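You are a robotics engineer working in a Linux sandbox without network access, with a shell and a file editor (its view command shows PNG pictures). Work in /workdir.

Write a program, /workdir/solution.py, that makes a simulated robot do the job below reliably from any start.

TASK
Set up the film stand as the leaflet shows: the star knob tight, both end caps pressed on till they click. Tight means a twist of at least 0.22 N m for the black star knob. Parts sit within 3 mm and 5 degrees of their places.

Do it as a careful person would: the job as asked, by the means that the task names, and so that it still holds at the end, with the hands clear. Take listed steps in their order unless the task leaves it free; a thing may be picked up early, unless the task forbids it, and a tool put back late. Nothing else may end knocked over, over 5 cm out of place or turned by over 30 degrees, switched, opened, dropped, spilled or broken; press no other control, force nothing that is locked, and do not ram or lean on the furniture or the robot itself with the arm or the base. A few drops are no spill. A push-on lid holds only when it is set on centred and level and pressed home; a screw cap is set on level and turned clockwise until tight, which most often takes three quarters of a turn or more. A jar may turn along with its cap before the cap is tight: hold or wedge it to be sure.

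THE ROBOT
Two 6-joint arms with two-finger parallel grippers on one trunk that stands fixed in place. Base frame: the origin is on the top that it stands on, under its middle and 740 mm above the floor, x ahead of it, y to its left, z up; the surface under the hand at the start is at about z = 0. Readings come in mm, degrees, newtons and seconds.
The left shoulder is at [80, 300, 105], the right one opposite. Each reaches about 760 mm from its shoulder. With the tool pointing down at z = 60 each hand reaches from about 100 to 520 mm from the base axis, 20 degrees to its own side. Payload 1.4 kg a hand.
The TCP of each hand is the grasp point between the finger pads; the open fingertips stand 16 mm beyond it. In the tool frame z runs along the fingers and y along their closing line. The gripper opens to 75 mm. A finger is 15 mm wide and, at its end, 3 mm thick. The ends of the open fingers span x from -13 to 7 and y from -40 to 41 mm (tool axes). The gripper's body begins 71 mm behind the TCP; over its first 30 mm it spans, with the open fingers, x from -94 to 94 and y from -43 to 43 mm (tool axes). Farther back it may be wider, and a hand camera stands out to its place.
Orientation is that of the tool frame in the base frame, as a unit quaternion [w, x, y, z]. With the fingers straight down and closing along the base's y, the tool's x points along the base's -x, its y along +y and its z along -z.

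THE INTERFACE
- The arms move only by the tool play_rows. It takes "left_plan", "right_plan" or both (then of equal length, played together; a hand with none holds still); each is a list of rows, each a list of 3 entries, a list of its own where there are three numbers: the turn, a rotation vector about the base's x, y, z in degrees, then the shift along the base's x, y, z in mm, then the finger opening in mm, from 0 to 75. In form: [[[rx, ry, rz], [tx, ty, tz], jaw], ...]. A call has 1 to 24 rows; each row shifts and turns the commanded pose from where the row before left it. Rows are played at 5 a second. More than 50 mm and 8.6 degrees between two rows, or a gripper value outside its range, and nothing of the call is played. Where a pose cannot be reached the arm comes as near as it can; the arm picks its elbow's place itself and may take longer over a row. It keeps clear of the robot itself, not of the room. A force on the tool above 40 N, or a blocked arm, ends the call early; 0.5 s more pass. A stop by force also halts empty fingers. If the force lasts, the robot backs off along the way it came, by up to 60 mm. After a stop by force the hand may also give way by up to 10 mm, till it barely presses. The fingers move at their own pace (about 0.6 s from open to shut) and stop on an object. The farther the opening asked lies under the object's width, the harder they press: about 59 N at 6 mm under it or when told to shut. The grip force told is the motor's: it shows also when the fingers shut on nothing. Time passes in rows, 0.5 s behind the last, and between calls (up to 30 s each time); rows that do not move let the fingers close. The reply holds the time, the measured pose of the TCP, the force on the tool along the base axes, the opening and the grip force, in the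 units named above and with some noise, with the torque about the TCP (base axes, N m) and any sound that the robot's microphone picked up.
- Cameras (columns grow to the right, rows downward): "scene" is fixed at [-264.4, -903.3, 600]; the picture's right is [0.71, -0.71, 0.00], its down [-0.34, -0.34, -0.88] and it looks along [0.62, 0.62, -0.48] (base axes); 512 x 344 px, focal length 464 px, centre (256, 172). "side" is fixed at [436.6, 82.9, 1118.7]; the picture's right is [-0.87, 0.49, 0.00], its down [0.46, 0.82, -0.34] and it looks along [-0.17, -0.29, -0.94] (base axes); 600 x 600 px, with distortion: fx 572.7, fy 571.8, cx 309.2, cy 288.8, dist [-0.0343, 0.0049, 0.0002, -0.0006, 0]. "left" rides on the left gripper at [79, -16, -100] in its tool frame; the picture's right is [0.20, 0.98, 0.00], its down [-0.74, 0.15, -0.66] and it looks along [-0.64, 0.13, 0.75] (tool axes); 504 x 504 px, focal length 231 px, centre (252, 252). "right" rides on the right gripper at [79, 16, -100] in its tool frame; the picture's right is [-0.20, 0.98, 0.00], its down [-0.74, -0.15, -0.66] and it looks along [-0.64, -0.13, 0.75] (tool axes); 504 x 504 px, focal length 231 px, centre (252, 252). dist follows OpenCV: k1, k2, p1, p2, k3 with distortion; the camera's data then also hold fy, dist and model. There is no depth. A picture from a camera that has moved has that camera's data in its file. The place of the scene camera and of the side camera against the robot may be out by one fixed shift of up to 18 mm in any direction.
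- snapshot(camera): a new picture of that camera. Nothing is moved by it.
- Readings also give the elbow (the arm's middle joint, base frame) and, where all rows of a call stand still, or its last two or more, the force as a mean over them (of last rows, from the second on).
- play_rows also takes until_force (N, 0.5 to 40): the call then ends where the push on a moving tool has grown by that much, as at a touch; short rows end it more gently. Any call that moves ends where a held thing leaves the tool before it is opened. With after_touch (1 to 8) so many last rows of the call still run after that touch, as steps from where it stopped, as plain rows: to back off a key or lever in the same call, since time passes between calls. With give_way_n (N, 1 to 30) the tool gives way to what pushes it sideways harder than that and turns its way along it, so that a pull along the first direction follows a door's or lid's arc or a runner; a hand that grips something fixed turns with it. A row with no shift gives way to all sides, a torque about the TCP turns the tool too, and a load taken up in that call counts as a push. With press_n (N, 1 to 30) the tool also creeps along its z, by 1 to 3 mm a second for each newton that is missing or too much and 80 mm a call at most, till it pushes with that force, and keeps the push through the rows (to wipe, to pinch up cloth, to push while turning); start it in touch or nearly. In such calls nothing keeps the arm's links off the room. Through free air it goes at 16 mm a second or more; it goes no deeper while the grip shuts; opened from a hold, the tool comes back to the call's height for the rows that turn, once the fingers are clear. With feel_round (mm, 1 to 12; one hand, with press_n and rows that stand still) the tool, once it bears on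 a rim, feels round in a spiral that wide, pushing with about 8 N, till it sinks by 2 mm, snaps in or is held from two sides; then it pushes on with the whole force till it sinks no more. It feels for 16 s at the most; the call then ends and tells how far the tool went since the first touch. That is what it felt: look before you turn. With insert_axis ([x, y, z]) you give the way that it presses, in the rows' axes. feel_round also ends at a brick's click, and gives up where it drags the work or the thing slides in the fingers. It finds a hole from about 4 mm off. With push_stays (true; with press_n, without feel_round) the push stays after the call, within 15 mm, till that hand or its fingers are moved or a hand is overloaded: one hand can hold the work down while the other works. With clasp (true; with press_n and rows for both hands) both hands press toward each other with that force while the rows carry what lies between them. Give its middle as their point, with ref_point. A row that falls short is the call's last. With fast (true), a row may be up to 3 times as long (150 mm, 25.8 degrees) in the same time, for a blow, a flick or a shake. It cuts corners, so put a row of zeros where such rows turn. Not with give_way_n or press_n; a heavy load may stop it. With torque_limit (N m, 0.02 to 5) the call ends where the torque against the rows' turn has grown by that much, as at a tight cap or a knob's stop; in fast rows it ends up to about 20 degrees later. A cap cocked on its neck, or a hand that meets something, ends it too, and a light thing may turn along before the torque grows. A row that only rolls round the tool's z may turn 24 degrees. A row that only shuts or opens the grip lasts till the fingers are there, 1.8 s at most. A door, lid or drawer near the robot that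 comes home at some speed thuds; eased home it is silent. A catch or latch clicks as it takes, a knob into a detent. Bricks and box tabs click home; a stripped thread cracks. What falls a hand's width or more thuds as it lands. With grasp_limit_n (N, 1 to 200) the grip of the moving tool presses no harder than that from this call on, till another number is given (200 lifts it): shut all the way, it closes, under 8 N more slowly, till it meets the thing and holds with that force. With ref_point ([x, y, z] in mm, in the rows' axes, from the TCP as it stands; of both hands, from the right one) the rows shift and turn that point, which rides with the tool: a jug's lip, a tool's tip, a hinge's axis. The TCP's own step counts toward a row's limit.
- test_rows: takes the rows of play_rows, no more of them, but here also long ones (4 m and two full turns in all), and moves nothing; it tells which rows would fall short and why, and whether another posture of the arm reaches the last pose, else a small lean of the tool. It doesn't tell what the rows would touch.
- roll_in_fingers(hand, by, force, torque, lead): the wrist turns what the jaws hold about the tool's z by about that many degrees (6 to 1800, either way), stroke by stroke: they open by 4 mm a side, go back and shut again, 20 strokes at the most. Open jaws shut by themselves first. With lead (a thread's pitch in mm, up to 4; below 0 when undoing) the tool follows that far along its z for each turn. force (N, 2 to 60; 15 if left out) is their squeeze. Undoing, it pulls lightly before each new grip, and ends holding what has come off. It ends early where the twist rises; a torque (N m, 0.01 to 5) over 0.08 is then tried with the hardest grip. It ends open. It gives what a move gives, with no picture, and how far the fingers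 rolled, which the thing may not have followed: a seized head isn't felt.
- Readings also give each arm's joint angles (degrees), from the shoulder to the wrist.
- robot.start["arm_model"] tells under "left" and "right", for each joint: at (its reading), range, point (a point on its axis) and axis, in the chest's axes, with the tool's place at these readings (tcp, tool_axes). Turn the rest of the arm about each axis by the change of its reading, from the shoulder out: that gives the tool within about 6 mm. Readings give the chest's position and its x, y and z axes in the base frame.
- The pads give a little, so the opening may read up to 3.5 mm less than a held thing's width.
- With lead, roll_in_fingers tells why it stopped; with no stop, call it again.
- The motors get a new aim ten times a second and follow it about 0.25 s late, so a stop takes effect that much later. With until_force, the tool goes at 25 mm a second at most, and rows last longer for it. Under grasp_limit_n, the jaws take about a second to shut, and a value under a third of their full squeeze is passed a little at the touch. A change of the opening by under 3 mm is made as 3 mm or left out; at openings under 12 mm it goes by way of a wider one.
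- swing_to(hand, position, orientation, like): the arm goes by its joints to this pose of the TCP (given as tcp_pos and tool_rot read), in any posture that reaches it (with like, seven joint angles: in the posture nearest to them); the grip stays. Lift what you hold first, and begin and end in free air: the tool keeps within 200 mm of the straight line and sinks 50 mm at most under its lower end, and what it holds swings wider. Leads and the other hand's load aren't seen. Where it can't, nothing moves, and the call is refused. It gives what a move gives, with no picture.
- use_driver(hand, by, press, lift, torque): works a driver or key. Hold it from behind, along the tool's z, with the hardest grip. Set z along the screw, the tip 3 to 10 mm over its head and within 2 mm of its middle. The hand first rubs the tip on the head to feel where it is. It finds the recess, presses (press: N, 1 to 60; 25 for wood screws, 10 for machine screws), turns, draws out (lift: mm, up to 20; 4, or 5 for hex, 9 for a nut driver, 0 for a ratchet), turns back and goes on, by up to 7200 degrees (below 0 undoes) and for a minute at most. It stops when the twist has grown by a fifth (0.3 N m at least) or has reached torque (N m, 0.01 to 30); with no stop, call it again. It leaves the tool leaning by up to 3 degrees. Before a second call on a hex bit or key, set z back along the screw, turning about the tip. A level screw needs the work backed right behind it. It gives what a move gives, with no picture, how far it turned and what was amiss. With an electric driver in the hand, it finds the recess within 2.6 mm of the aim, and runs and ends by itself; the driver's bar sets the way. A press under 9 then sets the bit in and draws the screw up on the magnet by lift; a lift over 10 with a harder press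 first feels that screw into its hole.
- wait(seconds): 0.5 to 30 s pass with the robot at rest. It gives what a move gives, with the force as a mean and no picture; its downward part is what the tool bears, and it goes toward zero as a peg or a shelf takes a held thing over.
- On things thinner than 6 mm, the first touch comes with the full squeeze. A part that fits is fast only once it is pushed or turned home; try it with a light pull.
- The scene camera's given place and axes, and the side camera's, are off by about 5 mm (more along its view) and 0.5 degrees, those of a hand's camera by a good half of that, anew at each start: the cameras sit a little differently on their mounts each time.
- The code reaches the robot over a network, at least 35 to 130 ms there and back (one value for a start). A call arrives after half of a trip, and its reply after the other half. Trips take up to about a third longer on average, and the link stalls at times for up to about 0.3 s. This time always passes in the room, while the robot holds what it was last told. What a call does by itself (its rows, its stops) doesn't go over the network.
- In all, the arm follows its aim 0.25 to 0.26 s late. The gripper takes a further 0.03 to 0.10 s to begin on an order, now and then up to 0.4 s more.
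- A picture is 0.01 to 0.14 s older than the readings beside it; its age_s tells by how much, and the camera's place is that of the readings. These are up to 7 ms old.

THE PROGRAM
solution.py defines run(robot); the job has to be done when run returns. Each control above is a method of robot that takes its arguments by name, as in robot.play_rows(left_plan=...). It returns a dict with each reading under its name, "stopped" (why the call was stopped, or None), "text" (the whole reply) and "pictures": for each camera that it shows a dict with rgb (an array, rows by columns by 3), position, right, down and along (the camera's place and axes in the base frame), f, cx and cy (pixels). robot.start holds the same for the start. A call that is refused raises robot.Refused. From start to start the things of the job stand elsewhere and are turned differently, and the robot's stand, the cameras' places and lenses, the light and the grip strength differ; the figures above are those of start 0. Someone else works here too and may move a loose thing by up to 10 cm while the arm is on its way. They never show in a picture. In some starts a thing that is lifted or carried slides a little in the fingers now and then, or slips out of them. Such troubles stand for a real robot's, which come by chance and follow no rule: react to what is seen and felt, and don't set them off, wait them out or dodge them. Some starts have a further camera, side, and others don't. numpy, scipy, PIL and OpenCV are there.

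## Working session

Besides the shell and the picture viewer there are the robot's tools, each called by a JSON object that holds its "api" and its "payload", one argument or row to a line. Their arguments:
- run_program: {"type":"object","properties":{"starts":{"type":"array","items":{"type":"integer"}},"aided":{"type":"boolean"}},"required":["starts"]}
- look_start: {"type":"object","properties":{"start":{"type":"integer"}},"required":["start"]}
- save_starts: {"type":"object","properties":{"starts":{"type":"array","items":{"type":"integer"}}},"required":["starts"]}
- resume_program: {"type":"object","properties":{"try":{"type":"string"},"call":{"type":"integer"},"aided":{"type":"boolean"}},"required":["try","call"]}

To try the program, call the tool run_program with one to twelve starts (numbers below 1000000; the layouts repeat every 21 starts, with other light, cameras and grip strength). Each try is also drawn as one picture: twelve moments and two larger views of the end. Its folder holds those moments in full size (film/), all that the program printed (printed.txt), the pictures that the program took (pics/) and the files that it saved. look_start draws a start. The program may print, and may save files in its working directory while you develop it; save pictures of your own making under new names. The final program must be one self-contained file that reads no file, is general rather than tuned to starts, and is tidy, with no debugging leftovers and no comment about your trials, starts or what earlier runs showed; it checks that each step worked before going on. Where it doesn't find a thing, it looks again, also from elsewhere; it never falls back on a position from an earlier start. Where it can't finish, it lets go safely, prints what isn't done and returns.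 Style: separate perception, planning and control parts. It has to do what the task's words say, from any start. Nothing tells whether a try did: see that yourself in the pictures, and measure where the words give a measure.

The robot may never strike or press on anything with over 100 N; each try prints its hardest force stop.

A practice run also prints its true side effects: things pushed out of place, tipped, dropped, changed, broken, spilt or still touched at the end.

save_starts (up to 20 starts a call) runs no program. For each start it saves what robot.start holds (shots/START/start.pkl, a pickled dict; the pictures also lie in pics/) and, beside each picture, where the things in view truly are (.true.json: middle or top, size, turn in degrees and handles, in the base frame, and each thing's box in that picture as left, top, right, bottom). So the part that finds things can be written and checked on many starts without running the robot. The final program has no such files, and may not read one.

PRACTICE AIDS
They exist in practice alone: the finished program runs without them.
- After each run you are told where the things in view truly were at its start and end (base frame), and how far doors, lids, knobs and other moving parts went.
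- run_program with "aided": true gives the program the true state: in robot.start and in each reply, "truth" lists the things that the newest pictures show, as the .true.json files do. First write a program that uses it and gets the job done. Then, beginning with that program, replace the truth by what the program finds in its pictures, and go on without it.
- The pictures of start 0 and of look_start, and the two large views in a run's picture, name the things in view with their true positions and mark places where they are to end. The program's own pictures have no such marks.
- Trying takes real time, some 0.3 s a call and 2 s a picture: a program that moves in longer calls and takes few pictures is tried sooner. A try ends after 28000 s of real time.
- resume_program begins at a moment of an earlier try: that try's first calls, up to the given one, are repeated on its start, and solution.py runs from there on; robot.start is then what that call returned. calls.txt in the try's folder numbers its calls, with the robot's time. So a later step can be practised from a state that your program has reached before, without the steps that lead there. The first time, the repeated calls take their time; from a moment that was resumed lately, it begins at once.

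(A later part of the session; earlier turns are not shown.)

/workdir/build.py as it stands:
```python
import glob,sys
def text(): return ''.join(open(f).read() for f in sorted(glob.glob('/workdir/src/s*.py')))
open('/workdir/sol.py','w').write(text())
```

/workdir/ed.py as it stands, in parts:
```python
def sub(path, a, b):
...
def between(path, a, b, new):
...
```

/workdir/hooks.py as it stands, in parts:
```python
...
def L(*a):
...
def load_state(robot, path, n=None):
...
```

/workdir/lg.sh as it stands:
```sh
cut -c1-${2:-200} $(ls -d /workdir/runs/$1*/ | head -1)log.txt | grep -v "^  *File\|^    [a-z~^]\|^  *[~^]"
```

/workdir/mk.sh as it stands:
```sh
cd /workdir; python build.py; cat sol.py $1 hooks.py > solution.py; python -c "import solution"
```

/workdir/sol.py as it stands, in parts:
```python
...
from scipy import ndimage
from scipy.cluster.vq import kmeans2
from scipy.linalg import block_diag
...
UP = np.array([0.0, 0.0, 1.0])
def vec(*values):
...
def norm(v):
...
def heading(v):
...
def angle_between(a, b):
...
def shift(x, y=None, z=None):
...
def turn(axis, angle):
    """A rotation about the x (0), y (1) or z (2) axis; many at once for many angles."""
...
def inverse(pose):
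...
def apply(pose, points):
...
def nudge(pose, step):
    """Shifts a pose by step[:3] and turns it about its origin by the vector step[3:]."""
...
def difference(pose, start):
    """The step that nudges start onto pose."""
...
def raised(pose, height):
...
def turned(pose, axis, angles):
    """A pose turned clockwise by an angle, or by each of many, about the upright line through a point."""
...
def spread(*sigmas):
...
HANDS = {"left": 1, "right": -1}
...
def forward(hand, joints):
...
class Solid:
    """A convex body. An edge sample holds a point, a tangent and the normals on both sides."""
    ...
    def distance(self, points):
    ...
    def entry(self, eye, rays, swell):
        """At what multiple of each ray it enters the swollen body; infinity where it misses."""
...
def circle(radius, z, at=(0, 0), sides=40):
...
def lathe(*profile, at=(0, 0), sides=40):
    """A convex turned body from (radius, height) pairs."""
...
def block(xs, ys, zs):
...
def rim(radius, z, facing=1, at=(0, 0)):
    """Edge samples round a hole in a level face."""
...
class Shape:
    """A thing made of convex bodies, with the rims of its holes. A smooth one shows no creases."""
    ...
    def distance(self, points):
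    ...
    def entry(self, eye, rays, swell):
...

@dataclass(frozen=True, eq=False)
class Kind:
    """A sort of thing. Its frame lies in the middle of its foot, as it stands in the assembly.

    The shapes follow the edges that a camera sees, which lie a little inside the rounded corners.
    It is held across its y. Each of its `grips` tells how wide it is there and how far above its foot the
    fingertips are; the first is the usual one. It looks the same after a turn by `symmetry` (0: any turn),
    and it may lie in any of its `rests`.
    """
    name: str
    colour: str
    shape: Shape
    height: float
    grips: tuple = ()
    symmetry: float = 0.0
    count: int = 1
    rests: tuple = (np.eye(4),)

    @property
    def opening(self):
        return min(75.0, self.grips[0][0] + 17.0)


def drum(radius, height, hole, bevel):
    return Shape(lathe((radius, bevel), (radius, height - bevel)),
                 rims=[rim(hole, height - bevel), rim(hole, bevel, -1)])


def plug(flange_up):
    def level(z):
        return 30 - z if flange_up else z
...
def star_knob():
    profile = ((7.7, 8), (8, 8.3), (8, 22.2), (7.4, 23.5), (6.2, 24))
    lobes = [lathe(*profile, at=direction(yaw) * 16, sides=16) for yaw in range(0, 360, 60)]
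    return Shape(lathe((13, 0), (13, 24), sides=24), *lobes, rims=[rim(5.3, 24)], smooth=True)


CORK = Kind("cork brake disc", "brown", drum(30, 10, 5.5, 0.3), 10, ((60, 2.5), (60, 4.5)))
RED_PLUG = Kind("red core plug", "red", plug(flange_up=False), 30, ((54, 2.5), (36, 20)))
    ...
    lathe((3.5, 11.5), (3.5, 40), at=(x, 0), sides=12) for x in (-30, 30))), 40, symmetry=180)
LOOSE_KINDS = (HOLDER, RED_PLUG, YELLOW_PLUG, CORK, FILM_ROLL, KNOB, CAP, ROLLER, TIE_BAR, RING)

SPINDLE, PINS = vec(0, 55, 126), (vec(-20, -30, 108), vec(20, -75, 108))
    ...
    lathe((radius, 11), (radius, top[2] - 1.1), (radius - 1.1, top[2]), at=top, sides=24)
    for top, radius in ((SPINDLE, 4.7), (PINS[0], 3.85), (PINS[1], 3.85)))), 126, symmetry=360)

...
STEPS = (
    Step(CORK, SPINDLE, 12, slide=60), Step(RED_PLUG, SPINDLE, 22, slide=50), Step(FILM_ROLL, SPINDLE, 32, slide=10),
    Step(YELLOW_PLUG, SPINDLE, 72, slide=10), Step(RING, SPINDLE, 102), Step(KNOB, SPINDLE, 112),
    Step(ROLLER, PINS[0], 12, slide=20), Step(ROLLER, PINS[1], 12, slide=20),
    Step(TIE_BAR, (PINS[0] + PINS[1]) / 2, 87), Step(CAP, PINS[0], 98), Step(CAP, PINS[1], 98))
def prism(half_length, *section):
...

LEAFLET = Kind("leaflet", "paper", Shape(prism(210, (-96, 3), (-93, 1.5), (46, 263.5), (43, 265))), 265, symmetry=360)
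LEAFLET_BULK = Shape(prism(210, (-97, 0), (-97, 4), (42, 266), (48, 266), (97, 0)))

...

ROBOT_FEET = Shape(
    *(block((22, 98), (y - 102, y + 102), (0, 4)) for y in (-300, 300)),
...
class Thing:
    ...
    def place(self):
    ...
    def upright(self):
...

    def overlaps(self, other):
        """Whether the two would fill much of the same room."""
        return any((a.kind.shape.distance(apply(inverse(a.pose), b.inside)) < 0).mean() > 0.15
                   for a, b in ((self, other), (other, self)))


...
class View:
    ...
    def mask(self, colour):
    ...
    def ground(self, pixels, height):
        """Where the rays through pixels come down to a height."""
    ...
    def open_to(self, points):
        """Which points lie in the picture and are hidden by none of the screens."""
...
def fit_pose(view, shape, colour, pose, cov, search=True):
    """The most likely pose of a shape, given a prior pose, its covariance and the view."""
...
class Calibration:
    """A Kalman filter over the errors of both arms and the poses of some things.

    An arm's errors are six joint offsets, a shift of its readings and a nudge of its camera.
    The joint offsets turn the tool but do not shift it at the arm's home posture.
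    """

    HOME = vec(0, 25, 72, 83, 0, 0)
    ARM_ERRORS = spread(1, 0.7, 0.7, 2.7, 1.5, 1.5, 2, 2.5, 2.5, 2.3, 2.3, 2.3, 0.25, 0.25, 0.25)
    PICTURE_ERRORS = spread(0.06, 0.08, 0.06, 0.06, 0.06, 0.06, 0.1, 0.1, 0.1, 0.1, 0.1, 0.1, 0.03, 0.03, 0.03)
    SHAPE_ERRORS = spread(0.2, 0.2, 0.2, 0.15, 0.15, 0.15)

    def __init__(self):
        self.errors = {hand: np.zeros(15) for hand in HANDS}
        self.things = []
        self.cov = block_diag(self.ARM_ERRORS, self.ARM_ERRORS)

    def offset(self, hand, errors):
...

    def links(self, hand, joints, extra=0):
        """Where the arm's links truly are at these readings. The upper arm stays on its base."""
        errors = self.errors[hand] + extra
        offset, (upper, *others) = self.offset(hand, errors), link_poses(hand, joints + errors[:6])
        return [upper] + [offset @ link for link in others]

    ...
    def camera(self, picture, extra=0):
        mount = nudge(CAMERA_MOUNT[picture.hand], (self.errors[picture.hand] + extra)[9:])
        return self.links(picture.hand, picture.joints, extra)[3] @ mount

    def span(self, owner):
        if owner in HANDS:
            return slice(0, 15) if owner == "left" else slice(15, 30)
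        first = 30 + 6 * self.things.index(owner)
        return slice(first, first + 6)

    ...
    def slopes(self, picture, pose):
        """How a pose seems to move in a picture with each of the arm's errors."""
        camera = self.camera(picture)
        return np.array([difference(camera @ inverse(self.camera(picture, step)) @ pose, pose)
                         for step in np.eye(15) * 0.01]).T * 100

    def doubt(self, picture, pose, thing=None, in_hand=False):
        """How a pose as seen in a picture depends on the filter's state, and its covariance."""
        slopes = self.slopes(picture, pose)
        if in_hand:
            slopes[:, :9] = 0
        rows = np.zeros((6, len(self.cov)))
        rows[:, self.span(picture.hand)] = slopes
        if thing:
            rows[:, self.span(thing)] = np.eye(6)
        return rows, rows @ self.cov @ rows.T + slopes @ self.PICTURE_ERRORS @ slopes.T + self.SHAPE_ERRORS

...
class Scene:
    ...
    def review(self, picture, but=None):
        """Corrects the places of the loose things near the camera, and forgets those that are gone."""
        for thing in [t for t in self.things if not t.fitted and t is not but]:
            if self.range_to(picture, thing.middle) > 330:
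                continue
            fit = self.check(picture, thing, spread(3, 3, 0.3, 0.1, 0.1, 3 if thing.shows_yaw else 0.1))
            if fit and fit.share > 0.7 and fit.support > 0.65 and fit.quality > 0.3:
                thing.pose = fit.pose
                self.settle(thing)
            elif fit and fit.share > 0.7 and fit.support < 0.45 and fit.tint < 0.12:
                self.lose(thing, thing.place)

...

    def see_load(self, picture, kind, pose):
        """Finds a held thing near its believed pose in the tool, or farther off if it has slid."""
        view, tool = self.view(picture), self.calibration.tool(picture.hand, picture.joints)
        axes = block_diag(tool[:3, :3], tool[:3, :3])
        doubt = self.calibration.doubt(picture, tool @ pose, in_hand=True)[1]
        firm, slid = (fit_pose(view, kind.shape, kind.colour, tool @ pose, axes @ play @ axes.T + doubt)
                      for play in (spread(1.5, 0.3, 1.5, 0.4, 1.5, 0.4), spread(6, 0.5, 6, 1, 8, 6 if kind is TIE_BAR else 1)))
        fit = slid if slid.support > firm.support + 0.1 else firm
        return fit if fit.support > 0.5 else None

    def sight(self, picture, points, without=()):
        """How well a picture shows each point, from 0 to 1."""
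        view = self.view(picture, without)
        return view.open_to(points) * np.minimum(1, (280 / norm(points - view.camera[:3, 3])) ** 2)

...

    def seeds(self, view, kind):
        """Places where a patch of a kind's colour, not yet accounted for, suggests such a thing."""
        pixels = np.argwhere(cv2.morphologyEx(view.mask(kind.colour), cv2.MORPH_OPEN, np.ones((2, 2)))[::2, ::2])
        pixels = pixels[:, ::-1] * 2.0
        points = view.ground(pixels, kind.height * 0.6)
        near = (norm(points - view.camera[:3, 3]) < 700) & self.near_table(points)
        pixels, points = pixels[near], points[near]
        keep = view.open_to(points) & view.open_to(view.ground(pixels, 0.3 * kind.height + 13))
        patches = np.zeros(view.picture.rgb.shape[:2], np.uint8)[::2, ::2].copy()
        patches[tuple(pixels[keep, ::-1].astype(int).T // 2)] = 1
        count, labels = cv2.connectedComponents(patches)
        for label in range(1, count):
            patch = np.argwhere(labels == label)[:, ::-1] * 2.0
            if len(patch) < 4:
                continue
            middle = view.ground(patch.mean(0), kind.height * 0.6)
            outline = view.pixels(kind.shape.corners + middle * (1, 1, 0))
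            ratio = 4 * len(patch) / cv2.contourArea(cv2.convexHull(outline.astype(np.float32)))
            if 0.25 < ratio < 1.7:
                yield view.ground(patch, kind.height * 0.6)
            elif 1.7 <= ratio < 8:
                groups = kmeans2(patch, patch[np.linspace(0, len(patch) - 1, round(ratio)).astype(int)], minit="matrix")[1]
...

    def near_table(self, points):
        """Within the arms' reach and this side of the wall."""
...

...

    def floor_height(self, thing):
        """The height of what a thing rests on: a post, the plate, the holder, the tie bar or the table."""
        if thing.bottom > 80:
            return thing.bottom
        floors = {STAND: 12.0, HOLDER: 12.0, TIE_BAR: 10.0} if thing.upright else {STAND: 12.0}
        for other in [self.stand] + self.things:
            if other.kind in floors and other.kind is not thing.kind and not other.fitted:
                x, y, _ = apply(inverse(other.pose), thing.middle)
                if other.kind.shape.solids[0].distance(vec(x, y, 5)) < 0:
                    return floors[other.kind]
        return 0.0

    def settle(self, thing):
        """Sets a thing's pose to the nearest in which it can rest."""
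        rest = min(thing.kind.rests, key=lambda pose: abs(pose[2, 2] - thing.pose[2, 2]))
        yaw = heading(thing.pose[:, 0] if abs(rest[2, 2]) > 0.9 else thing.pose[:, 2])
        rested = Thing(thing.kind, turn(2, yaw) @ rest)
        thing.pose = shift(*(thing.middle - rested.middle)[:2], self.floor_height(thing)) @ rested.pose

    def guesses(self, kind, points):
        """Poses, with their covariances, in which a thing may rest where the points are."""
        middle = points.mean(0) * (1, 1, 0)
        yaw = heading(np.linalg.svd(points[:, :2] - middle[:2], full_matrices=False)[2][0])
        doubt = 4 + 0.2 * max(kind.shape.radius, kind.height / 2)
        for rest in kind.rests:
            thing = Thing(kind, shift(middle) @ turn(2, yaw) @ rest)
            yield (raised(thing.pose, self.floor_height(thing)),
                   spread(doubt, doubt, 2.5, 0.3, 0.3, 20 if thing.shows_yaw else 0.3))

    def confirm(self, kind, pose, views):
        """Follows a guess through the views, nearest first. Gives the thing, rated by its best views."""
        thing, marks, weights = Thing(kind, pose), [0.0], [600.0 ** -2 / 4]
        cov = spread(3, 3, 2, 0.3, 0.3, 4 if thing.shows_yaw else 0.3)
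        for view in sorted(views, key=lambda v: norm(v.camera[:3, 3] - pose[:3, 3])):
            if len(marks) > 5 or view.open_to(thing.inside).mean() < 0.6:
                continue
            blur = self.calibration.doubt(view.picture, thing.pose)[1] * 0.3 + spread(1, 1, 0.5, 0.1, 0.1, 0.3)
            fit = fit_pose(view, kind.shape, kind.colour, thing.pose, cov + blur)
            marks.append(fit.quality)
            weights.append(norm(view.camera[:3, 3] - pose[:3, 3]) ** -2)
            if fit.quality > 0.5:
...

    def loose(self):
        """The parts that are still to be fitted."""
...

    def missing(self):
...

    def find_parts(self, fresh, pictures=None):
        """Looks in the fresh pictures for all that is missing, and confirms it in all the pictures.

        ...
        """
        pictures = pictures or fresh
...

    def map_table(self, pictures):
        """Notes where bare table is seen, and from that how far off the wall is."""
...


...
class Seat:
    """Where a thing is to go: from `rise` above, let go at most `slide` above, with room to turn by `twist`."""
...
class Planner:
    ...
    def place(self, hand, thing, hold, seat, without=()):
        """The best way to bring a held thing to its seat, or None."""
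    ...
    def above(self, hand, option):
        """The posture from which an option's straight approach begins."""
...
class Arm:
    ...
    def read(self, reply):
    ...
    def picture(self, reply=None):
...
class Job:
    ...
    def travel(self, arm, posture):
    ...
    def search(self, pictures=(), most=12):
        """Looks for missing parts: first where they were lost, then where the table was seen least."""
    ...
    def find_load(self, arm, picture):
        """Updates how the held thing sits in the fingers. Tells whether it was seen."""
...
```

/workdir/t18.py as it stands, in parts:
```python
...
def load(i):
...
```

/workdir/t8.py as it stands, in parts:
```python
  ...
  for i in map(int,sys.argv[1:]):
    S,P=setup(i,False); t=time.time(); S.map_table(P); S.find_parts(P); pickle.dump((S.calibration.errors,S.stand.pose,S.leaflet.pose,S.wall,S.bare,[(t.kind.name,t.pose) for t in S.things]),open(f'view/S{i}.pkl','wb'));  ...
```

```bash
cd /workdir && cat > x1.py <<'E'
def run(robot):
    J, _ = load_state(robot, '/workdir/runs/035_start41/state100.pkl'); a = J.arms['right']; S = J.scene; P = J.planner
    seat = Seat(S.stand.pose @ STEPS[2].pose, 105, 10, 0, 32); pl = P.place('right', a.load.thing, inverse(a.load.pose), seat); g = P.above('right', pl)
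    L(a.reading[:3, 3], forward('right', g)[:3, 3]); J.find_load(a, a.picture())
    send = a.robot.play_rows
    for k in range(3):
        try: J.travel(a, g)
        except Setback: pass
        L(a.reading[:3, 3], a.joints, g); r = robot.wait(seconds=1); L(r['text'].replace('\n', ' | ')[300:900]); a.read(r); J.find_load(a, a.picture())
E
bash mk.sh x1.py
```

```text
(no output)
```

{"api": "resume_program", "payload": {
  "try": "035_start41",
  "call": 100
}}

```text
start 41: the program ran to its end; ended at 188 s after 10 calls; force stops 0; side effects: film roll is still touched; picture: runs/037_start41/film.png
truly, at the start (base frame, mm): cork brake disc middle [283.0, -61.0, 5.0], turned -166.0 degrees; red core plug middle [106.0, -58.0, 15.0], turned 118.0 degrees; black film roll middle [254.0, 177.0, 30.0], turned 20.0 degrees; yellow core plug middle [481.0, -165.0, 15.0], turned 96.0 degrees; steel pressure ring middle [456.0, 5.0, 5.0], turned 119.0 degrees; white guide roller middle [319.0, -266.0, 50.0], turned 156.0 degrees; white guide roller middle [484.0, -467.0, 38.0], turned -26.0 degrees; tie bar middle [182.0, -386.0, 5.0], turned -109.0 degrees; black star knob middle [448.0, -588.0, 12.0], turned 10.0 degrees; green end cap middle [223.0, -272.0, 8.0], turned -108.0 degrees; green end cap middle [261.0, -477.0, 8.0], turned -15.0 degrees; roller holder middle [420.0, -485.0, 20.0], turned -90.0 degrees
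truly, at the end (base frame, mm): cork brake disc middle [370.0, -200.0, 17.0], turned 158.0 degrees; red core plug middle [370.0, -201.0, 37.0], turned 65.0 degrees; black film roll middle [374.0, -172.0, 145.0], turned 3.0 degrees; yellow core plug middle [481.0, -165.0, 15.0], turned 96.0 degrees; steel pressure ring middle [456.0, 5.0, 5.0], turned 119.0 degrees; white guide roller middle [319.0, -266.0, 50.0], turned 156.0 degrees; white guide roller middle [484.0, -467.0, 38.0], turned -26.0 degrees; tie bar middle [182.0, -386.0, 5.0], turned -109.0 degrees; black star knob middle [448.0, -588.0, 12.0], turned 10.0 degrees; green end cap middle [223.0, -272.0, 8.0], turned -108.0 degrees; green end cap middle [261.0, -477.0, 8.0], turned -15.0 degrees; leaflet middle [629.0, -272.0, 133.0], turned -90.0 degrees; roller holder middle [420.0, -485.0, 20.0], turned -90.0 degrees
```

```bash
cd /workdir && bash lg.sh 037 420
```

```text
[100 0s] [254.2 177.5  90.8] [ 367.14 -200.38  175.34]
[101 0s] load black film roll s0.71 sh0.95 shift [ 6.2 -0.5 27.1  0.3 -8.1  0. ] at [-108.2   436.4    24.96]
[102 181s] SETBACK the right arm fell short
[102 181s] [ 371.7 -178.1  179. ] [17.91 -1.09 95.08 58.74  6.2  -2.82] [17.37 -1.34 95.25 61.38  1.11 -0.23]
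[103 182s] 87.8, 86.2, 90.2, 1.0] | left_elbow: [-10.1, 242.0, 343.9] | right_tcp_pos: [371.9, -178.1, 179.0] | right_tool_rot: [0.223, -0.14, 0.96, 0.095] | right_ft_force: [1.5, 7.2, 1.4] | right_mean force: [1.96, 7.31, 2.01] | right_moment: [0.31, -0.01, -0.04] | right_gripper_width: 53.0 | right_gripper_force: 60.1 | right_joint angles: [17.9, -1.1, 0.0, 95.2, 58.5, 83.7, 2.8] | right_elbow: [74.0, -295.1, 369.0
[104 182s] load black film roll s0.76 sh0.93 shift [-0.6 -0.2  0.3  0.1 -0.5 -0.1] at [ 10.66  85.41 113.21]
[105 184s] SETBACK the right arm fell short
[105 184s] [ 371.2 -180.4  178.2] [17.74 -1.51 95.69 58.42  5.93 -2.48] [17.37 -1.34 95.25 61.38  1.11 -0.23]
[106 185s] 87.8, 86.2, 90.2, 0.9] | left_elbow: [-10.1, 242.0, 343.9] | right_tcp_pos: [371.5, -180.5, 178.3] | right_tool_rot: [0.225, -0.142, 0.96, 0.09] | right_ft_force: [2.6, 12.4, 3.1] | right_mean force: [2.11, 12.14, 2.3] | right_moment: [0.59, 0.0, 0.0] | right_gripper_width: 53.0 | right_gripper_force: 59.7 | right_joint angles: [17.7, -1.5, 0.0, 95.7, 58.4, 84.1, 2.3] | right_elbow: [73.0, -295.9, 369.0] |
[107 185s] load black film roll s0.76 sh0.92 shift [ 0.  -0.1 -0.   0.1  0.1 -0.1] at [ 10.41  82.77 112.65]
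[108 187s] SETBACK the right arm fell short
[108 187s] [ 371.7 -182.4  177.2] [17.57 -1.83 96.27 57.9   5.62 -2.24] [17.37 -1.34 95.25 61.38  1.11 -0.23]
[109 188s] 87.8, 86.2, 90.2, 0.9] | left_elbow: [-10.1, 242.0, 343.9] | right_tcp_pos: [372.0, -182.4, 177.0] | right_tool_rot: [0.227, -0.141, 0.96, 0.088] | right_ft_force: [1.6, 15.7, 4.2] | right_mean force: [1.03, 15.59, 4.72] | right_moment: [0.86, 0.03, 0.01] | right_gripper_width: 53.0 | right_gripper_force: 60.0 | right_joint angles: [17.6, -1.8, 0.0, 96.4, 57.8, 84.4, 2.2] | right_elbow: [70.9, -295.9, 369.
[110 188s] load black film roll s0.74 sh0.93 shift [-0.1  0.1  0.2 -0.1 -0.1  0. ] at [ 11.26  80.59 111.22]
[110 188s] real 8.209142446517944
```

```bash
cd /workdir; python - <<'E'
import re,glob,numpy as np
for f in sorted(glob.glob('runs/0[23][357]_*/log.txt')):
    o=[]
    for l in open(f):
        m=re.search(r'^\[(\d+).*load (.*) s[01].*shift \[(.*?)\]',l)
        if m:
            v=np.array(m.group(3).split(),float)
            if np.linalg.norm(v[:3])>2.5 or np.linalg.norm(v[3:])>3.5: o.append(f'{m.group(1)} {m.group(2).split()[-1]} {v.tolist()}')
        if 'slipped' in l or 'NOT SEEN' in l: o.append(l.strip()[:60])
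    print(f[5:17],o)
E
```

```text
023_start0/l []
025_start0/l []
027_start21/ ['79 plug [-3.5, -0.3, -1.4, 0.1, 0.2, -0.1]']
027_start22/ ['101 roll [-2.7, -0.0, -1.1, 0.2, -0.5, -0.1]']
027_start23/ []
027_start24/ ['280 roller [0.0, 0.5, 0.6, -0.3, 3.8, 0.3]', '329 cap [-1.6, 0.5, 2.8, 0.1, -0.0, 0.0]', '352 cap [-1.7, 0.4, 2.9, 0.0, -0.2, 0.0]']
027_start25/ ['213 knob [-1.2, -0.1, -2.5, 0.2, -0.9, -0.5]']
027_start26/ []
033_start10/ ['[76 143s] SETBACK the cork brake disc slipped out of the fin']
033_start12/ ['97 roll [-2.8, 0.5, -1.1, -0.5, -0.3, 0.2]']
033_start13/ ['248 roller [0.6, -0.2, -8.2, -0.0, -3.7, 0.0]', '282 roller [6.5, 0.0, -2.1, 0.2, -1.6, -0.1]']
033_start19/ ['192 knob [0.2, 0.3, -2.8, 0.2, 0.1, 0.0]', '325 bar [3.0, 0.1, 5.4, 0.6, 0.1, -0.2]']
033_start7/l ['[103 185s] SETBACK the black film roll slipped out of the fi', '176 knob [-3.1, 0.6, -4.9, 0.2, -2.5, -0.0]', '347 roller [-0.2, 0.7, -3.8, 0.2, -0.6, 0.0]', '365 roller [-0.6, 0.5, -3.2, 0.4, -0.8, -0.0]']
033_start9/l ['66 disc [-2.6, 0.2, 0.1, -0.2, 0.4, 0.0]', '138 plug [0.1, -0.0, -2.8, 0.9, -0.3, -0.2]', '175 knob [2.0, 0.6, -4.2, 0.2, -0.1, 0.3]', '348 bar [3.7, 0.3, -4.1, -0.2, -1.7, -0.1]']
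035_start41/ ['[105 187s] load NOT SEEN', '304 roller [-1.5, -0.3, 2.4, 0.3, 1.1, -0.1]', '322 bar [3.6, -0.4, -1.3, 0.3, -1.5, 0.2]', '340 cap [-1.8, -0.2, 2.0, -0.0, -0.1, -0.0]', '363 cap [-1.8, -0.3, 2.2, -0.0, 0.1, -0.0]']
035_start43/ []
035_start44/ ['[159 271s] SETBACK the steel pressure ring slipped out of th']
035_start45/ ['98 roll [-2.6, 0.1, -0.8, -0.2, -0.5, 0.2]', '153 knob [-2.6, -0.3, 0.2, -0.1, -1.0, 0.0]', '268 roller [-0.0, 0.5, -1.1, -0.5, 4.8, 0.7]', '317 cap [-1.5, 0.2, 2.1, 0.0, -0.3, 0.0]', '336 cap [-1.5, 0.0, 2.4, 0.0, 0.1, 0.0]']
035_start47/ ['278 roller [1.3, 0.5, -4.6, 0.4, -0.8, -0.0]', '364 cap [-0.8, 0.8, 2.3, 0.1, 0.1, 0.1]']
035_start50/ ['175 knob [0.8, -0.4, -2.8, -0.4, -0.2, 0.0]']
037_start41/ ['101 roll [6.2, -0.5, 27.1, 0.3, -8.1, 0.0]']
```

```bash
cd /workdir && cat > e1.py <<'E'
from ed import *
# ---------------- models
between('2','@dataclass(frozen=True, eq=False)\nclass Kind:','def drum(','''@dataclass(frozen=True, eq=False)
class Kind:
    """A sort of thing. Its frame lies in the middle of its foot, as it stands in the assembly.

    The shapes follow the edges that a camera sees, which lie a little inside the rounded corners.
    """
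    name: str
    colour: str
    shape: Shape
    height: float
    width: float = 0.0  # across its y, where it is held
    tips: tuple = ()  # how far above its foot the fingertips are in the usual grip and in a high one
    pinches: tuple = ()  # how far above its foot it can be pinched for turning it over
    rests: tuple = ((0, 0),)  # angles from upright at which it can lie, and from which it still tips back there
    symmetry: float = 0.0  # it looks the same after a turn by this; 0 stands for any turn
    two_ended: bool = False
    count: int = 1

    @property
    def opening(self):
        return min(75.0, self.width + 17.0)

    def resting(self, angle):
        """Its pose on the table with its middle over the origin and its axis leaning by an angle toward x."""
        pose = turn(1, angle) @ turn(2, self.symmetry / 2 * (45 < angle < 135)) @ shift(0, 0, -self.height / 2)
        inset = self.shape.corners[:, 2].min() * abs(pose[2, 2])
        return raised(pose, inset - apply(pose, self.shape.corners)[:, 2].min())


''')
sub('2','*lobes, rims=[rim(5.3, 24)], smooth=True)','*lobes, rims=[rim(5.3, 24), rim(5.3, 0, -1)], smooth=True)')
between('2','CORK = Kind(','LOOSE_KINDS','''def film_roll():
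    return Shape(lathe((27.6, 4.6), (27.6, 55.4)), lathe((21.8, 0), (21.8, 60)), rims=[rim(19, 60), rim(19, 0, -1)])


def tie_bar():
    return Shape(block((-42, 42), (-12, 12), (0.2, 9.8)),
                 rims=[rim(4.5, z, facing, (x, 0)) for x in (-30.1, 30.1) for z, facing in ((9.8, 1), (0.2, -1))])


def end_cap():
    return Shape(lathe((7.5, 0), (8, 0.5), (8, 14.5), (6.8, 15.5), (5, 16)), rims=[rim(4, 0, -1)], smooth=True)


def roller_holder():
    return Shape(block((-60, 60), (-30, 30), (0.5, 11.5)),
                 *(lathe((3.5, 11.5), (3.5, 40), at=(x, 0), sides=12) for x in (-30, 30)))


CORK = Kind("cork brake disc", "brown", drum(30, 10, 5.5, 0.3), height=10, width=60, tips=(2.5, 4.5),
            pinches=(5,), rests=((0, 50), (90, 90)), two_ended=True)
RED_PLUG = Kind("red core plug", "red", plug(flange_up=False), height=30, width=54, tips=(2.5, 20),
                pinches=(5, 23), rests=((0, 50), (119, 128), (180, 180)))
FILM_ROLL = Kind("black film roll", "dusky", film_roll(), height=60, width=56, tips=(24, 36),
                 pinches=(30, 42), rests=((0, 20), (90, 90)), two_ended=True)
YELLOW_PLUG = Kind("yellow core plug", "yellow", plug(flange_up=True), height=30, width=54, tips=(18, 21),
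                   pinches=(25, 7), rests=((0, 24), (61, 98), (180, 180)))
RING = Kind("steel pressure ring", "pale", drum(16, 10, 6.2, 0.2), height=10, width=32, tips=(2.5, 4.5),
            pinches=(5,), rests=((0, 45), (90, 90)), two_ended=True)
KNOB = Kind("black star knob", "black", star_knob(), height=24, width=42, tips=(8, 13),
            pinches=(14,), rests=((0, 24), (90, 104), (180, 180)), symmetry=60)
ROLLER = Kind("white guide roller", "pale", drum(11, 75, 4.5, 0.4), height=75, width=22, tips=(42, 58),
              pinches=(60, 45), rests=((0, 4), (90, 90)), two_ended=True, count=2)
TIE_BAR = Kind("tie bar", "pale", tie_bar(), height=10, width=24, tips=(2.5, 4.5),
               pinches=(6,), rests=((0, 30),), symmetry=180, two_ended=True)
CAP = Kind("green end cap", "green", end_cap(), height=16, width=16, tips=(4, 8),
           pinches=(8,), rests=((0, 24), (90, 115), (180, 180)), count=2)
HOLDER = Kind("roller holder", "brown", roller_holder(), height=40, symmetry=180)
''')
sub('2','''((SPINDLE, 4.7), (PINS[0], 3.85), (PINS[1], 3.85)))), 126, symmetry=360)''','''((SPINDLE, 4.7), (PINS[0], 3.85), (PINS[1], 3.85)))), height=126, symmetry=360)''')
sub('2','''LEAFLET = Kind("leaflet", "paper", Shape(prism(210, (-96, 3), (-93, 1.5), (46, 263.5), (43, 265))), 265, symmetry=360)''','''LEAFLET = Kind("leaflet", "paper", Shape(prism(210, (-96, 3), (-93, 1.5), (46, 263.5), (43, 265))),
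               height=265, symmetry=360)''')
between('2','ROBOT_FEET = Shape(','    def overlaps','''ROBOT_POLE = Shape(
    lathe((51, 0), (51, 42), sides=16), lathe((46, 42), (46, 56), (31, 100), sides=12),
    Solid(np.vstack([circle(23, 95, at=(4, 0), sides=8), circle(28, 700, at=(-235, 0), sides=8)])))
ROBOT_FEET = Shape(
    *(block((22, 98), (y - 102, y + 102), (0, 4)) for y in (-300, 300)),
    *(lathe((36, 0), (48, 60), (48, 140), at=(60, y), sides=12) for y in (-300, 300)), *ROBOT_POLE.solids)


@dataclass(eq=False)
class Thing:
    """A thing of the job and where it is believed to be."""
    kind: Kind
    pose: np.ndarray
    quality: float = 0.0
    fitted: bool = False
    stay: bool = False  # it may stay where it is till its turn comes
    askew: bool = False  # it leans or hangs on something instead of lying in one of its rests

    @property
    def place(self):
        return self.pose[:3, 3]

    @property
    def middle(self):
        return apply(self.pose, UP * self.kind.height / 2)

    @property
    def bottom(self):
        return apply(self.pose, self.kind.shape.corners)[:, 2].min()

    @property
    def angle(self):
        """How far it is from upright."""
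        angle = angle_between(self.pose[:3, 2], UP)
        return min(angle, 180 - angle) if self.kind.two_ended else angle

    @property
    def ends(self):
        """The poses in which it looks as it does, apart from turns about its axis."""
        return [self.pose] + [self.pose @ shift(0, 0, self.kind.height) @ turn(0, 180)] * self.kind.two_ended

    @property
    def inside(self):
        """Some points a little under its surface."""
        skin = self.kind.shape.skin(6)
        return 0.75 * apply(self.pose, skin[::len(skin) // 60 | 1]) + 0.25 * self.middle

    def play(self, across, up, yaw):
        """The covariance of its pose if its middle and its heading are in doubt by so much."""
        lever, lean = np.eye(6), 2 + yaw / 2 if self.askew else 0.1
        lever[:3, 3:] = np.radians(np.cross(np.eye(3), self.place - self.middle).T)
        shows_yaw = self.kind.symmetry or abs(self.pose[2, 2]) < 0.99
        return lever @ spread(across, across, up + 2 * self.askew, lean, lean, yaw if shows_yaw else 0.1) @ lever.T

''')
# ---------------- calibration
between('4',"    An arm's errors are six","    def links(",'''    An arm's errors are six joint offsets, a nudge of the whole arm and a nudge of its camera. The whole arm is
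    nudged about where the tool is in the home posture, and the joint offsets do not shift the tool there.
    """

    HOME = vec(0, 25, 72, 83, 0, 0)
    USUAL_ERRORS = vec(0, 1.1, -0.6, 1, 0, 0, 0, 0, 0, 0, -1.1, 0, 0, 0, 0, 0, 0, 0)
    ARM_ERRORS = spread(0.8, 0.4, 0.7, 2.5, 1.7, 2, 2, 2.5, 2.5, 0.25, 0.25, 0.1, 2.3, 2.3, 2.3, 0.25, 0.25, 0.25)
    PICTURE_ERRORS = spread(0.06, 0.08, *[0.06] * 4, 0.1, 0.1, 0.1, 0, 0, 0, 0.1, 0.1, 0.1, 0.03, 0.03, 0.03)
    SHAPE_ERRORS = spread(0.2, 0.2, 0.2, 0.15, 0.15, 0.15)

    def __init__(self):
        self.errors = {hand: self.USUAL_ERRORS.copy() for hand in HANDS}
        self.things = []
        self.cov = block_diag(self.ARM_ERRORS, self.ARM_ERRORS)

    def offset(self, hand, errors):
        read, true = forward(hand, [self.HOME, self.HOME + errors[:6]])[:, :3, 3]
        return nudge(shift(read), errors[6:12]) @ shift(-true)

''')
sub('4','extra)[9:])','extra)[12:])')
sub('4','''slice(0, 15) if owner == "left" else slice(15, 30)
        first = 30 +''','''slice(0, 18) if owner == "left" else slice(18, 36)
        first = 36 +''')
sub('4','np.eye(15) * 0.01','np.eye(18) * 0.01')
sub('4','slopes[:, :9] = 0','slopes[:, :12] = 0')
# ---------------- scene
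sub('4','''        self.things = []
        self.traces = []
''','''        self.things, self.traces, self.phantoms = [], [], []

    def solids(self, without=(), also=()):
        """The convex bodies of all that stands on the table, each with its pose."""
        shapes = [(ROBOT_FEET, np.eye(4)), (LEAFLET_BULK, self.leaflet.pose)]
        shapes += [(t.kind.shape, t.pose) for t in (self.stand, *self.things, *also) if t not in without]
        return [(solid, pose) for shape, pose in shapes for solid in shape.solids]
''')
sub('4','spread(3, 3, 0.3, 0.1, 0.1, 3 if thing.shows_yaw else 0.1)','thing.play(3, 0.7, 3)')
between('4','    def see_load','    def sight','''    def see_load(self, picture, kind, pose):
        """Finds a held thing near its believed pose in the tool, or farther off if it has slid."""
        view, tool = self.view(picture), self.calibration.tool(picture.hand, picture.joints)
        axes = block_diag(tool[:3, :3], tool[:3, :3])
        doubt = self.calibration.doubt(picture, tool @ pose, in_hand=True)[1]
        firm = spread(1.5, 0.3, 1.5, 0.4, 1.5, 0.4)
        loose = spread(5, 0.5, 5, 1, 8, 6 if kind.symmetry else 1)
        fits = [fit_pose(view, kind.shape, kind.colour, tool @ pose, axes @ firm @ axes.T + doubt)]
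        for slide in np.arange(0, 0.6 * kind.height, 12)[:1 + 3 * (fits[0].support < 0.65)]:
            fits.append(fit_pose(view, kind.shape, kind.colour, raised(tool @ pose, -slide), axes @ loose @ axes.T + doubt))
        fit = max(fits, key=lambda fit: fit.support + 0.1 * (fit is fits[0]))
        return fit if fit.support > 0.5 else None

''')
between('4','    def seeds(','    def near_table','')
between('4','    def floor_height','    def loose(','''    def floor_height(self, thing):
        """The height of what is under a thing's middle."""
        eye = vec(*thing.middle[:2], max(thing.bottom, 6) + 9)
        drops = [solid.entry(apply(inverse(pose), eye), -pose[2:3, :3], 0.6)[0] for solid, pose in self.solids([thing])]
        return eye[2] - min([eye[2]] + [drop for drop in drops if drop > 0])

    def clearance(self, thing):
        """How far a thing is from the nearest other one."""
        skin = apply(thing.pose, thing.kind.shape.skin(4))
        return min(solid.distance(apply(inverse(pose), skin)).min() for solid, pose in self.solids([thing]))

    def settle(self, thing):
        """Sets a thing's pose to the nearest in which it can rest, unless it leans or hangs on something."""
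        pose = max(thing.ends, key=lambda end: end[2, 2])
        angle = min((rest for rest, _ in thing.kind.rests), key=lambda rest: abs(rest - thing.angle))
        floor, rest = self.floor_height(thing), thing.kind.resting(angle)
        thing.askew = (abs(angle - thing.angle) > 5 or thing.bottom > floor + 12) and self.clearance(thing) < 6
        if not thing.askew:
            axis = 2 if angle % 180 else 0
            pose = shift(*thing.middle[:2], floor) @ turn(2, heading(pose[:, axis]) - heading(rest[:, axis])) @ rest
        thing.pose = pose

    def patches(self, view, kind):
        """The pixels of each patch of a kind's colour that is not yet accounted for."""
        pixels = np.argwhere(cv2.morphologyEx(view.mask(kind.colour), cv2.MORPH_OPEN, np.ones((2, 2)))[::2, ::2])
        pixels = pixels[:, ::-1] * 2.0
        points = view.ground(pixels, kind.height * 0.6)
        near = (norm(points - view.camera[:3, 3]) < 700) & self.near_table(points)
        pixels, points = pixels[near], points[near]
        keep = (self.view(view.picture, [self.stand]).open_to(points)
                & view.open_to(view.ground(pixels, 0.3 * kind.height + 13)))
        marks = np.zeros(view.picture.rgb[::2, ::2].shape[:2], np.uint8)
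        marks[tuple(pixels[keep, ::-1].astype(int).T // 2)] = 1
        count, labels = cv2.connectedComponents(marks)
        patches = [np.argwhere(labels == label)[:, ::-1] * 2.0 for label in range(1, count)]
        return [patch for patch in patches if len(patch) >= 4]

    def lay(self, view, kind, patch, angle):
        """A thing that rests at an angle from upright where a patch is seen, lengthwise along the patch."""
        rest, floor = kind.resting(angle), 0
        for _ in range(2):
            points = view.ground(patch, floor + 1.15 * Thing(kind, rest).middle[2])[:, :2]
            yaw = heading(np.linalg.svd(points - points.mean(0), full_matrices=False)[2][0])
            thing = Thing(kind, shift(*points.mean(0), floor) @ turn(2, yaw) @ rest)
            floor = self.floor_height(thing)
        return thing

    def guesses(self, view, kind, patch, angle, leaning):
        """Things at an angle from upright that might show as a patch, or as a part of it if it is too big."""
        whole = self.lay(view, kind, patch, angle)
        outline = view.pixels(apply(whole.pose, kind.shape.corners)).astype(np.float32)
        ratio = 4 * len(patch) / max(1.0, cv2.contourArea(cv2.convexHull(outline)))
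        if not 0.25 < ratio < 8:
            return
        starts = patch[np.linspace(0, len(patch) - 1, round(ratio) if ratio > 1.7 else 1).astype(int)]
        groups = vq(patch, kmeans(patch, starts)[0])[0]
        for group in np.unique(groups):
            thing = self.lay(view, kind, patch[groups == group], angle)
            for yaw in range(0, 180 if kind.two_ended else 360, 45) if angle % 180 else [0]:
                yield Thing(kind, turned(thing.pose, thing.middle, yaw))
                if leaning and self.clearance(thing) < 12:
                    yield Thing(kind, turned(thing.pose, thing.middle, yaw), askew=True)

    def confirm(self, guess, views):
        """Follows a guess through the views, nearest first. Gives the thing, rated by its best views."""
        thing, kind, marks, weights = replace(guess), guess.kind, [0.0], [600.0 ** -2 / 4]
        cov = thing.play(3, 2, 4)
        for view in sorted(views, key=lambda v: norm(v.camera[:3, 3] - guess.place)):
            if len(marks) > 5 or view.open_to(thing.inside).mean() < 0.6:
                continue
            blur = self.calibration.doubt(view.picture, thing.pose)[1] * 0.3 + spread(1, 1, 0.5, 0.1, 0.1, 0.3)
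            fit = fit_pose(view, kind.shape, kind.colour, thing.pose, cov + blur)
            marks.append(fit.quality)
            weights.append(norm(view.camera[:3, 3] - guess.place) ** -2)
            if fit.quality > 0.5:
                gain = cov @ np.linalg.inv(cov + blur)
                thing.pose = nudge(thing.pose, gain @ difference(fit.pose, thing.pose))
                cov = cov - gain @ (cov + blur - fit.cov) @ gain.T
        if thing.askew:
            afloat = 3 + abs(self.clearance(thing)) + max(0, -thing.bottom)
        else:
            afloat = abs(thing.bottom - self.floor_height(thing))
        refuted = sum(other.kind is kind and norm(other.middle - thing.middle) < 30 for other in self.phantoms)
        thing.quality = np.average(marks, weights=weights) - 0.012 * afloat - 0.1 * refuted
        return thing

    def candidates(self, kind, fresh, views, fallen):
        found = []
        for view, (angle, _) in itertools.product(fresh, kind.rests if fallen else kind.rests[:1]):
            for patch in self.patches(view, kind):
                for guess in self.guesses(view, kind, patch, angle, fallen):
                    if not fallen and any(norm(t.middle - guess.middle) < 15 and t.quality > 0.65 for t in found):
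                        continue
                    doubt = 4 + 0.2 * max(kind.shape.radius, kind.height / 2)
                    fit = fit_pose(view, kind.shape, kind.colour, guess.pose, guess.play(doubt, 2.5, 20))
                    if fit.quality > 0.5 and fit.share > 0.5 and not any(
                            norm(difference(t.pose, fit.pose)) < 4 for t in found):
                        found.append(self.confirm(replace(guess, pose=fit.pose), views))
        return found

''')
between('4','    def find_parts','    def map_table','''    def find_parts(self, fresh, pictures=None, fallen=True):
        """Looks in the fresh pictures for all that is missing, and confirms it in all the pictures. Gives the finds.

        What is found first hides its pixels from a second round.
        """
        pictures, known = pictures or fresh, len(self.things)
        for least in (0.62, 0.5):
            views, before = [self.view(picture) for picture in pictures], len(self.things)
            if least > 0.5 or before > known:
                found = [thing for kind in self.missing()
                         for thing in self.candidates(kind, views[-len(fresh):], views, fallen)]
            for thing in sorted(found, key=lambda t: -t.quality):
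                if thing.quality < least or thing.kind not in self.missing() or any(map(thing.overlaps, self.things)):
                    continue
                if any(other.kind.colour == thing.kind.colour for other in self.things[before:]):
                    thing = self.confirm(thing, [self.view(picture) for picture in pictures])
                if thing.quality > least:
                    self.things.append(thing)
            for thing in self.things[known:]:
                self.settle(thing)
        return self.things[known:]

''')
sub('1','from scipy.cluster.vq import kmeans2','from scipy.cluster.vq import kmeans, vq')
E
python e1.py && python build.py && sed -i 's/S.find_parts(P);/S.find_parts(P,fallen=False); m=S.missing(); S.find_parts(P); m and print("   second:",[k.name for k in m]);/' t8.py && cat t6.py | head -30
```

```text
from dev import *
def setup(i,log=True):
    P=survey(i); S=Scene(); t=time.time()
    for h in HANDS: S.tones[h]=table_tone([p for p in P if p.hand==h])
    ok=[S.calibrate_on_fingers(p) for p in P[:2]]; P=P[2:]
    n=[0]; o=S.observe
    def ob(*a,**k):
        r=o(*a,**k); n.append((a[0].hand[0] if r else '-')); return r
    S.observe=ob
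    a=S.find_stand(P); S.observe=o; t1=time.time(); b=S.find_leaflet(P)
    L=[t for t in truth(i) if t['name']=='leaflet'][0]
    if log: print(i,ok,''.join(n[1:]),S.stand.place[:2].round(),round(heading(S.stand.pose[:,0]),1),b and (S.leaflet.place[:2]-L['centre'][:2]).round(),b and round(heading(S.leaflet.pose[:,0])-L['yaw'],1),b and apply(inverse(S.stand.pose),S.leaflet.place)[:2].round(),S.tones['left'],f'{t1-t:.1f} {time.time()-t1:.1f}',flush=True)
    return S,P
if __name__=='__main__':
    for i in map(int,sys.argv[1:]): setup(i)
```

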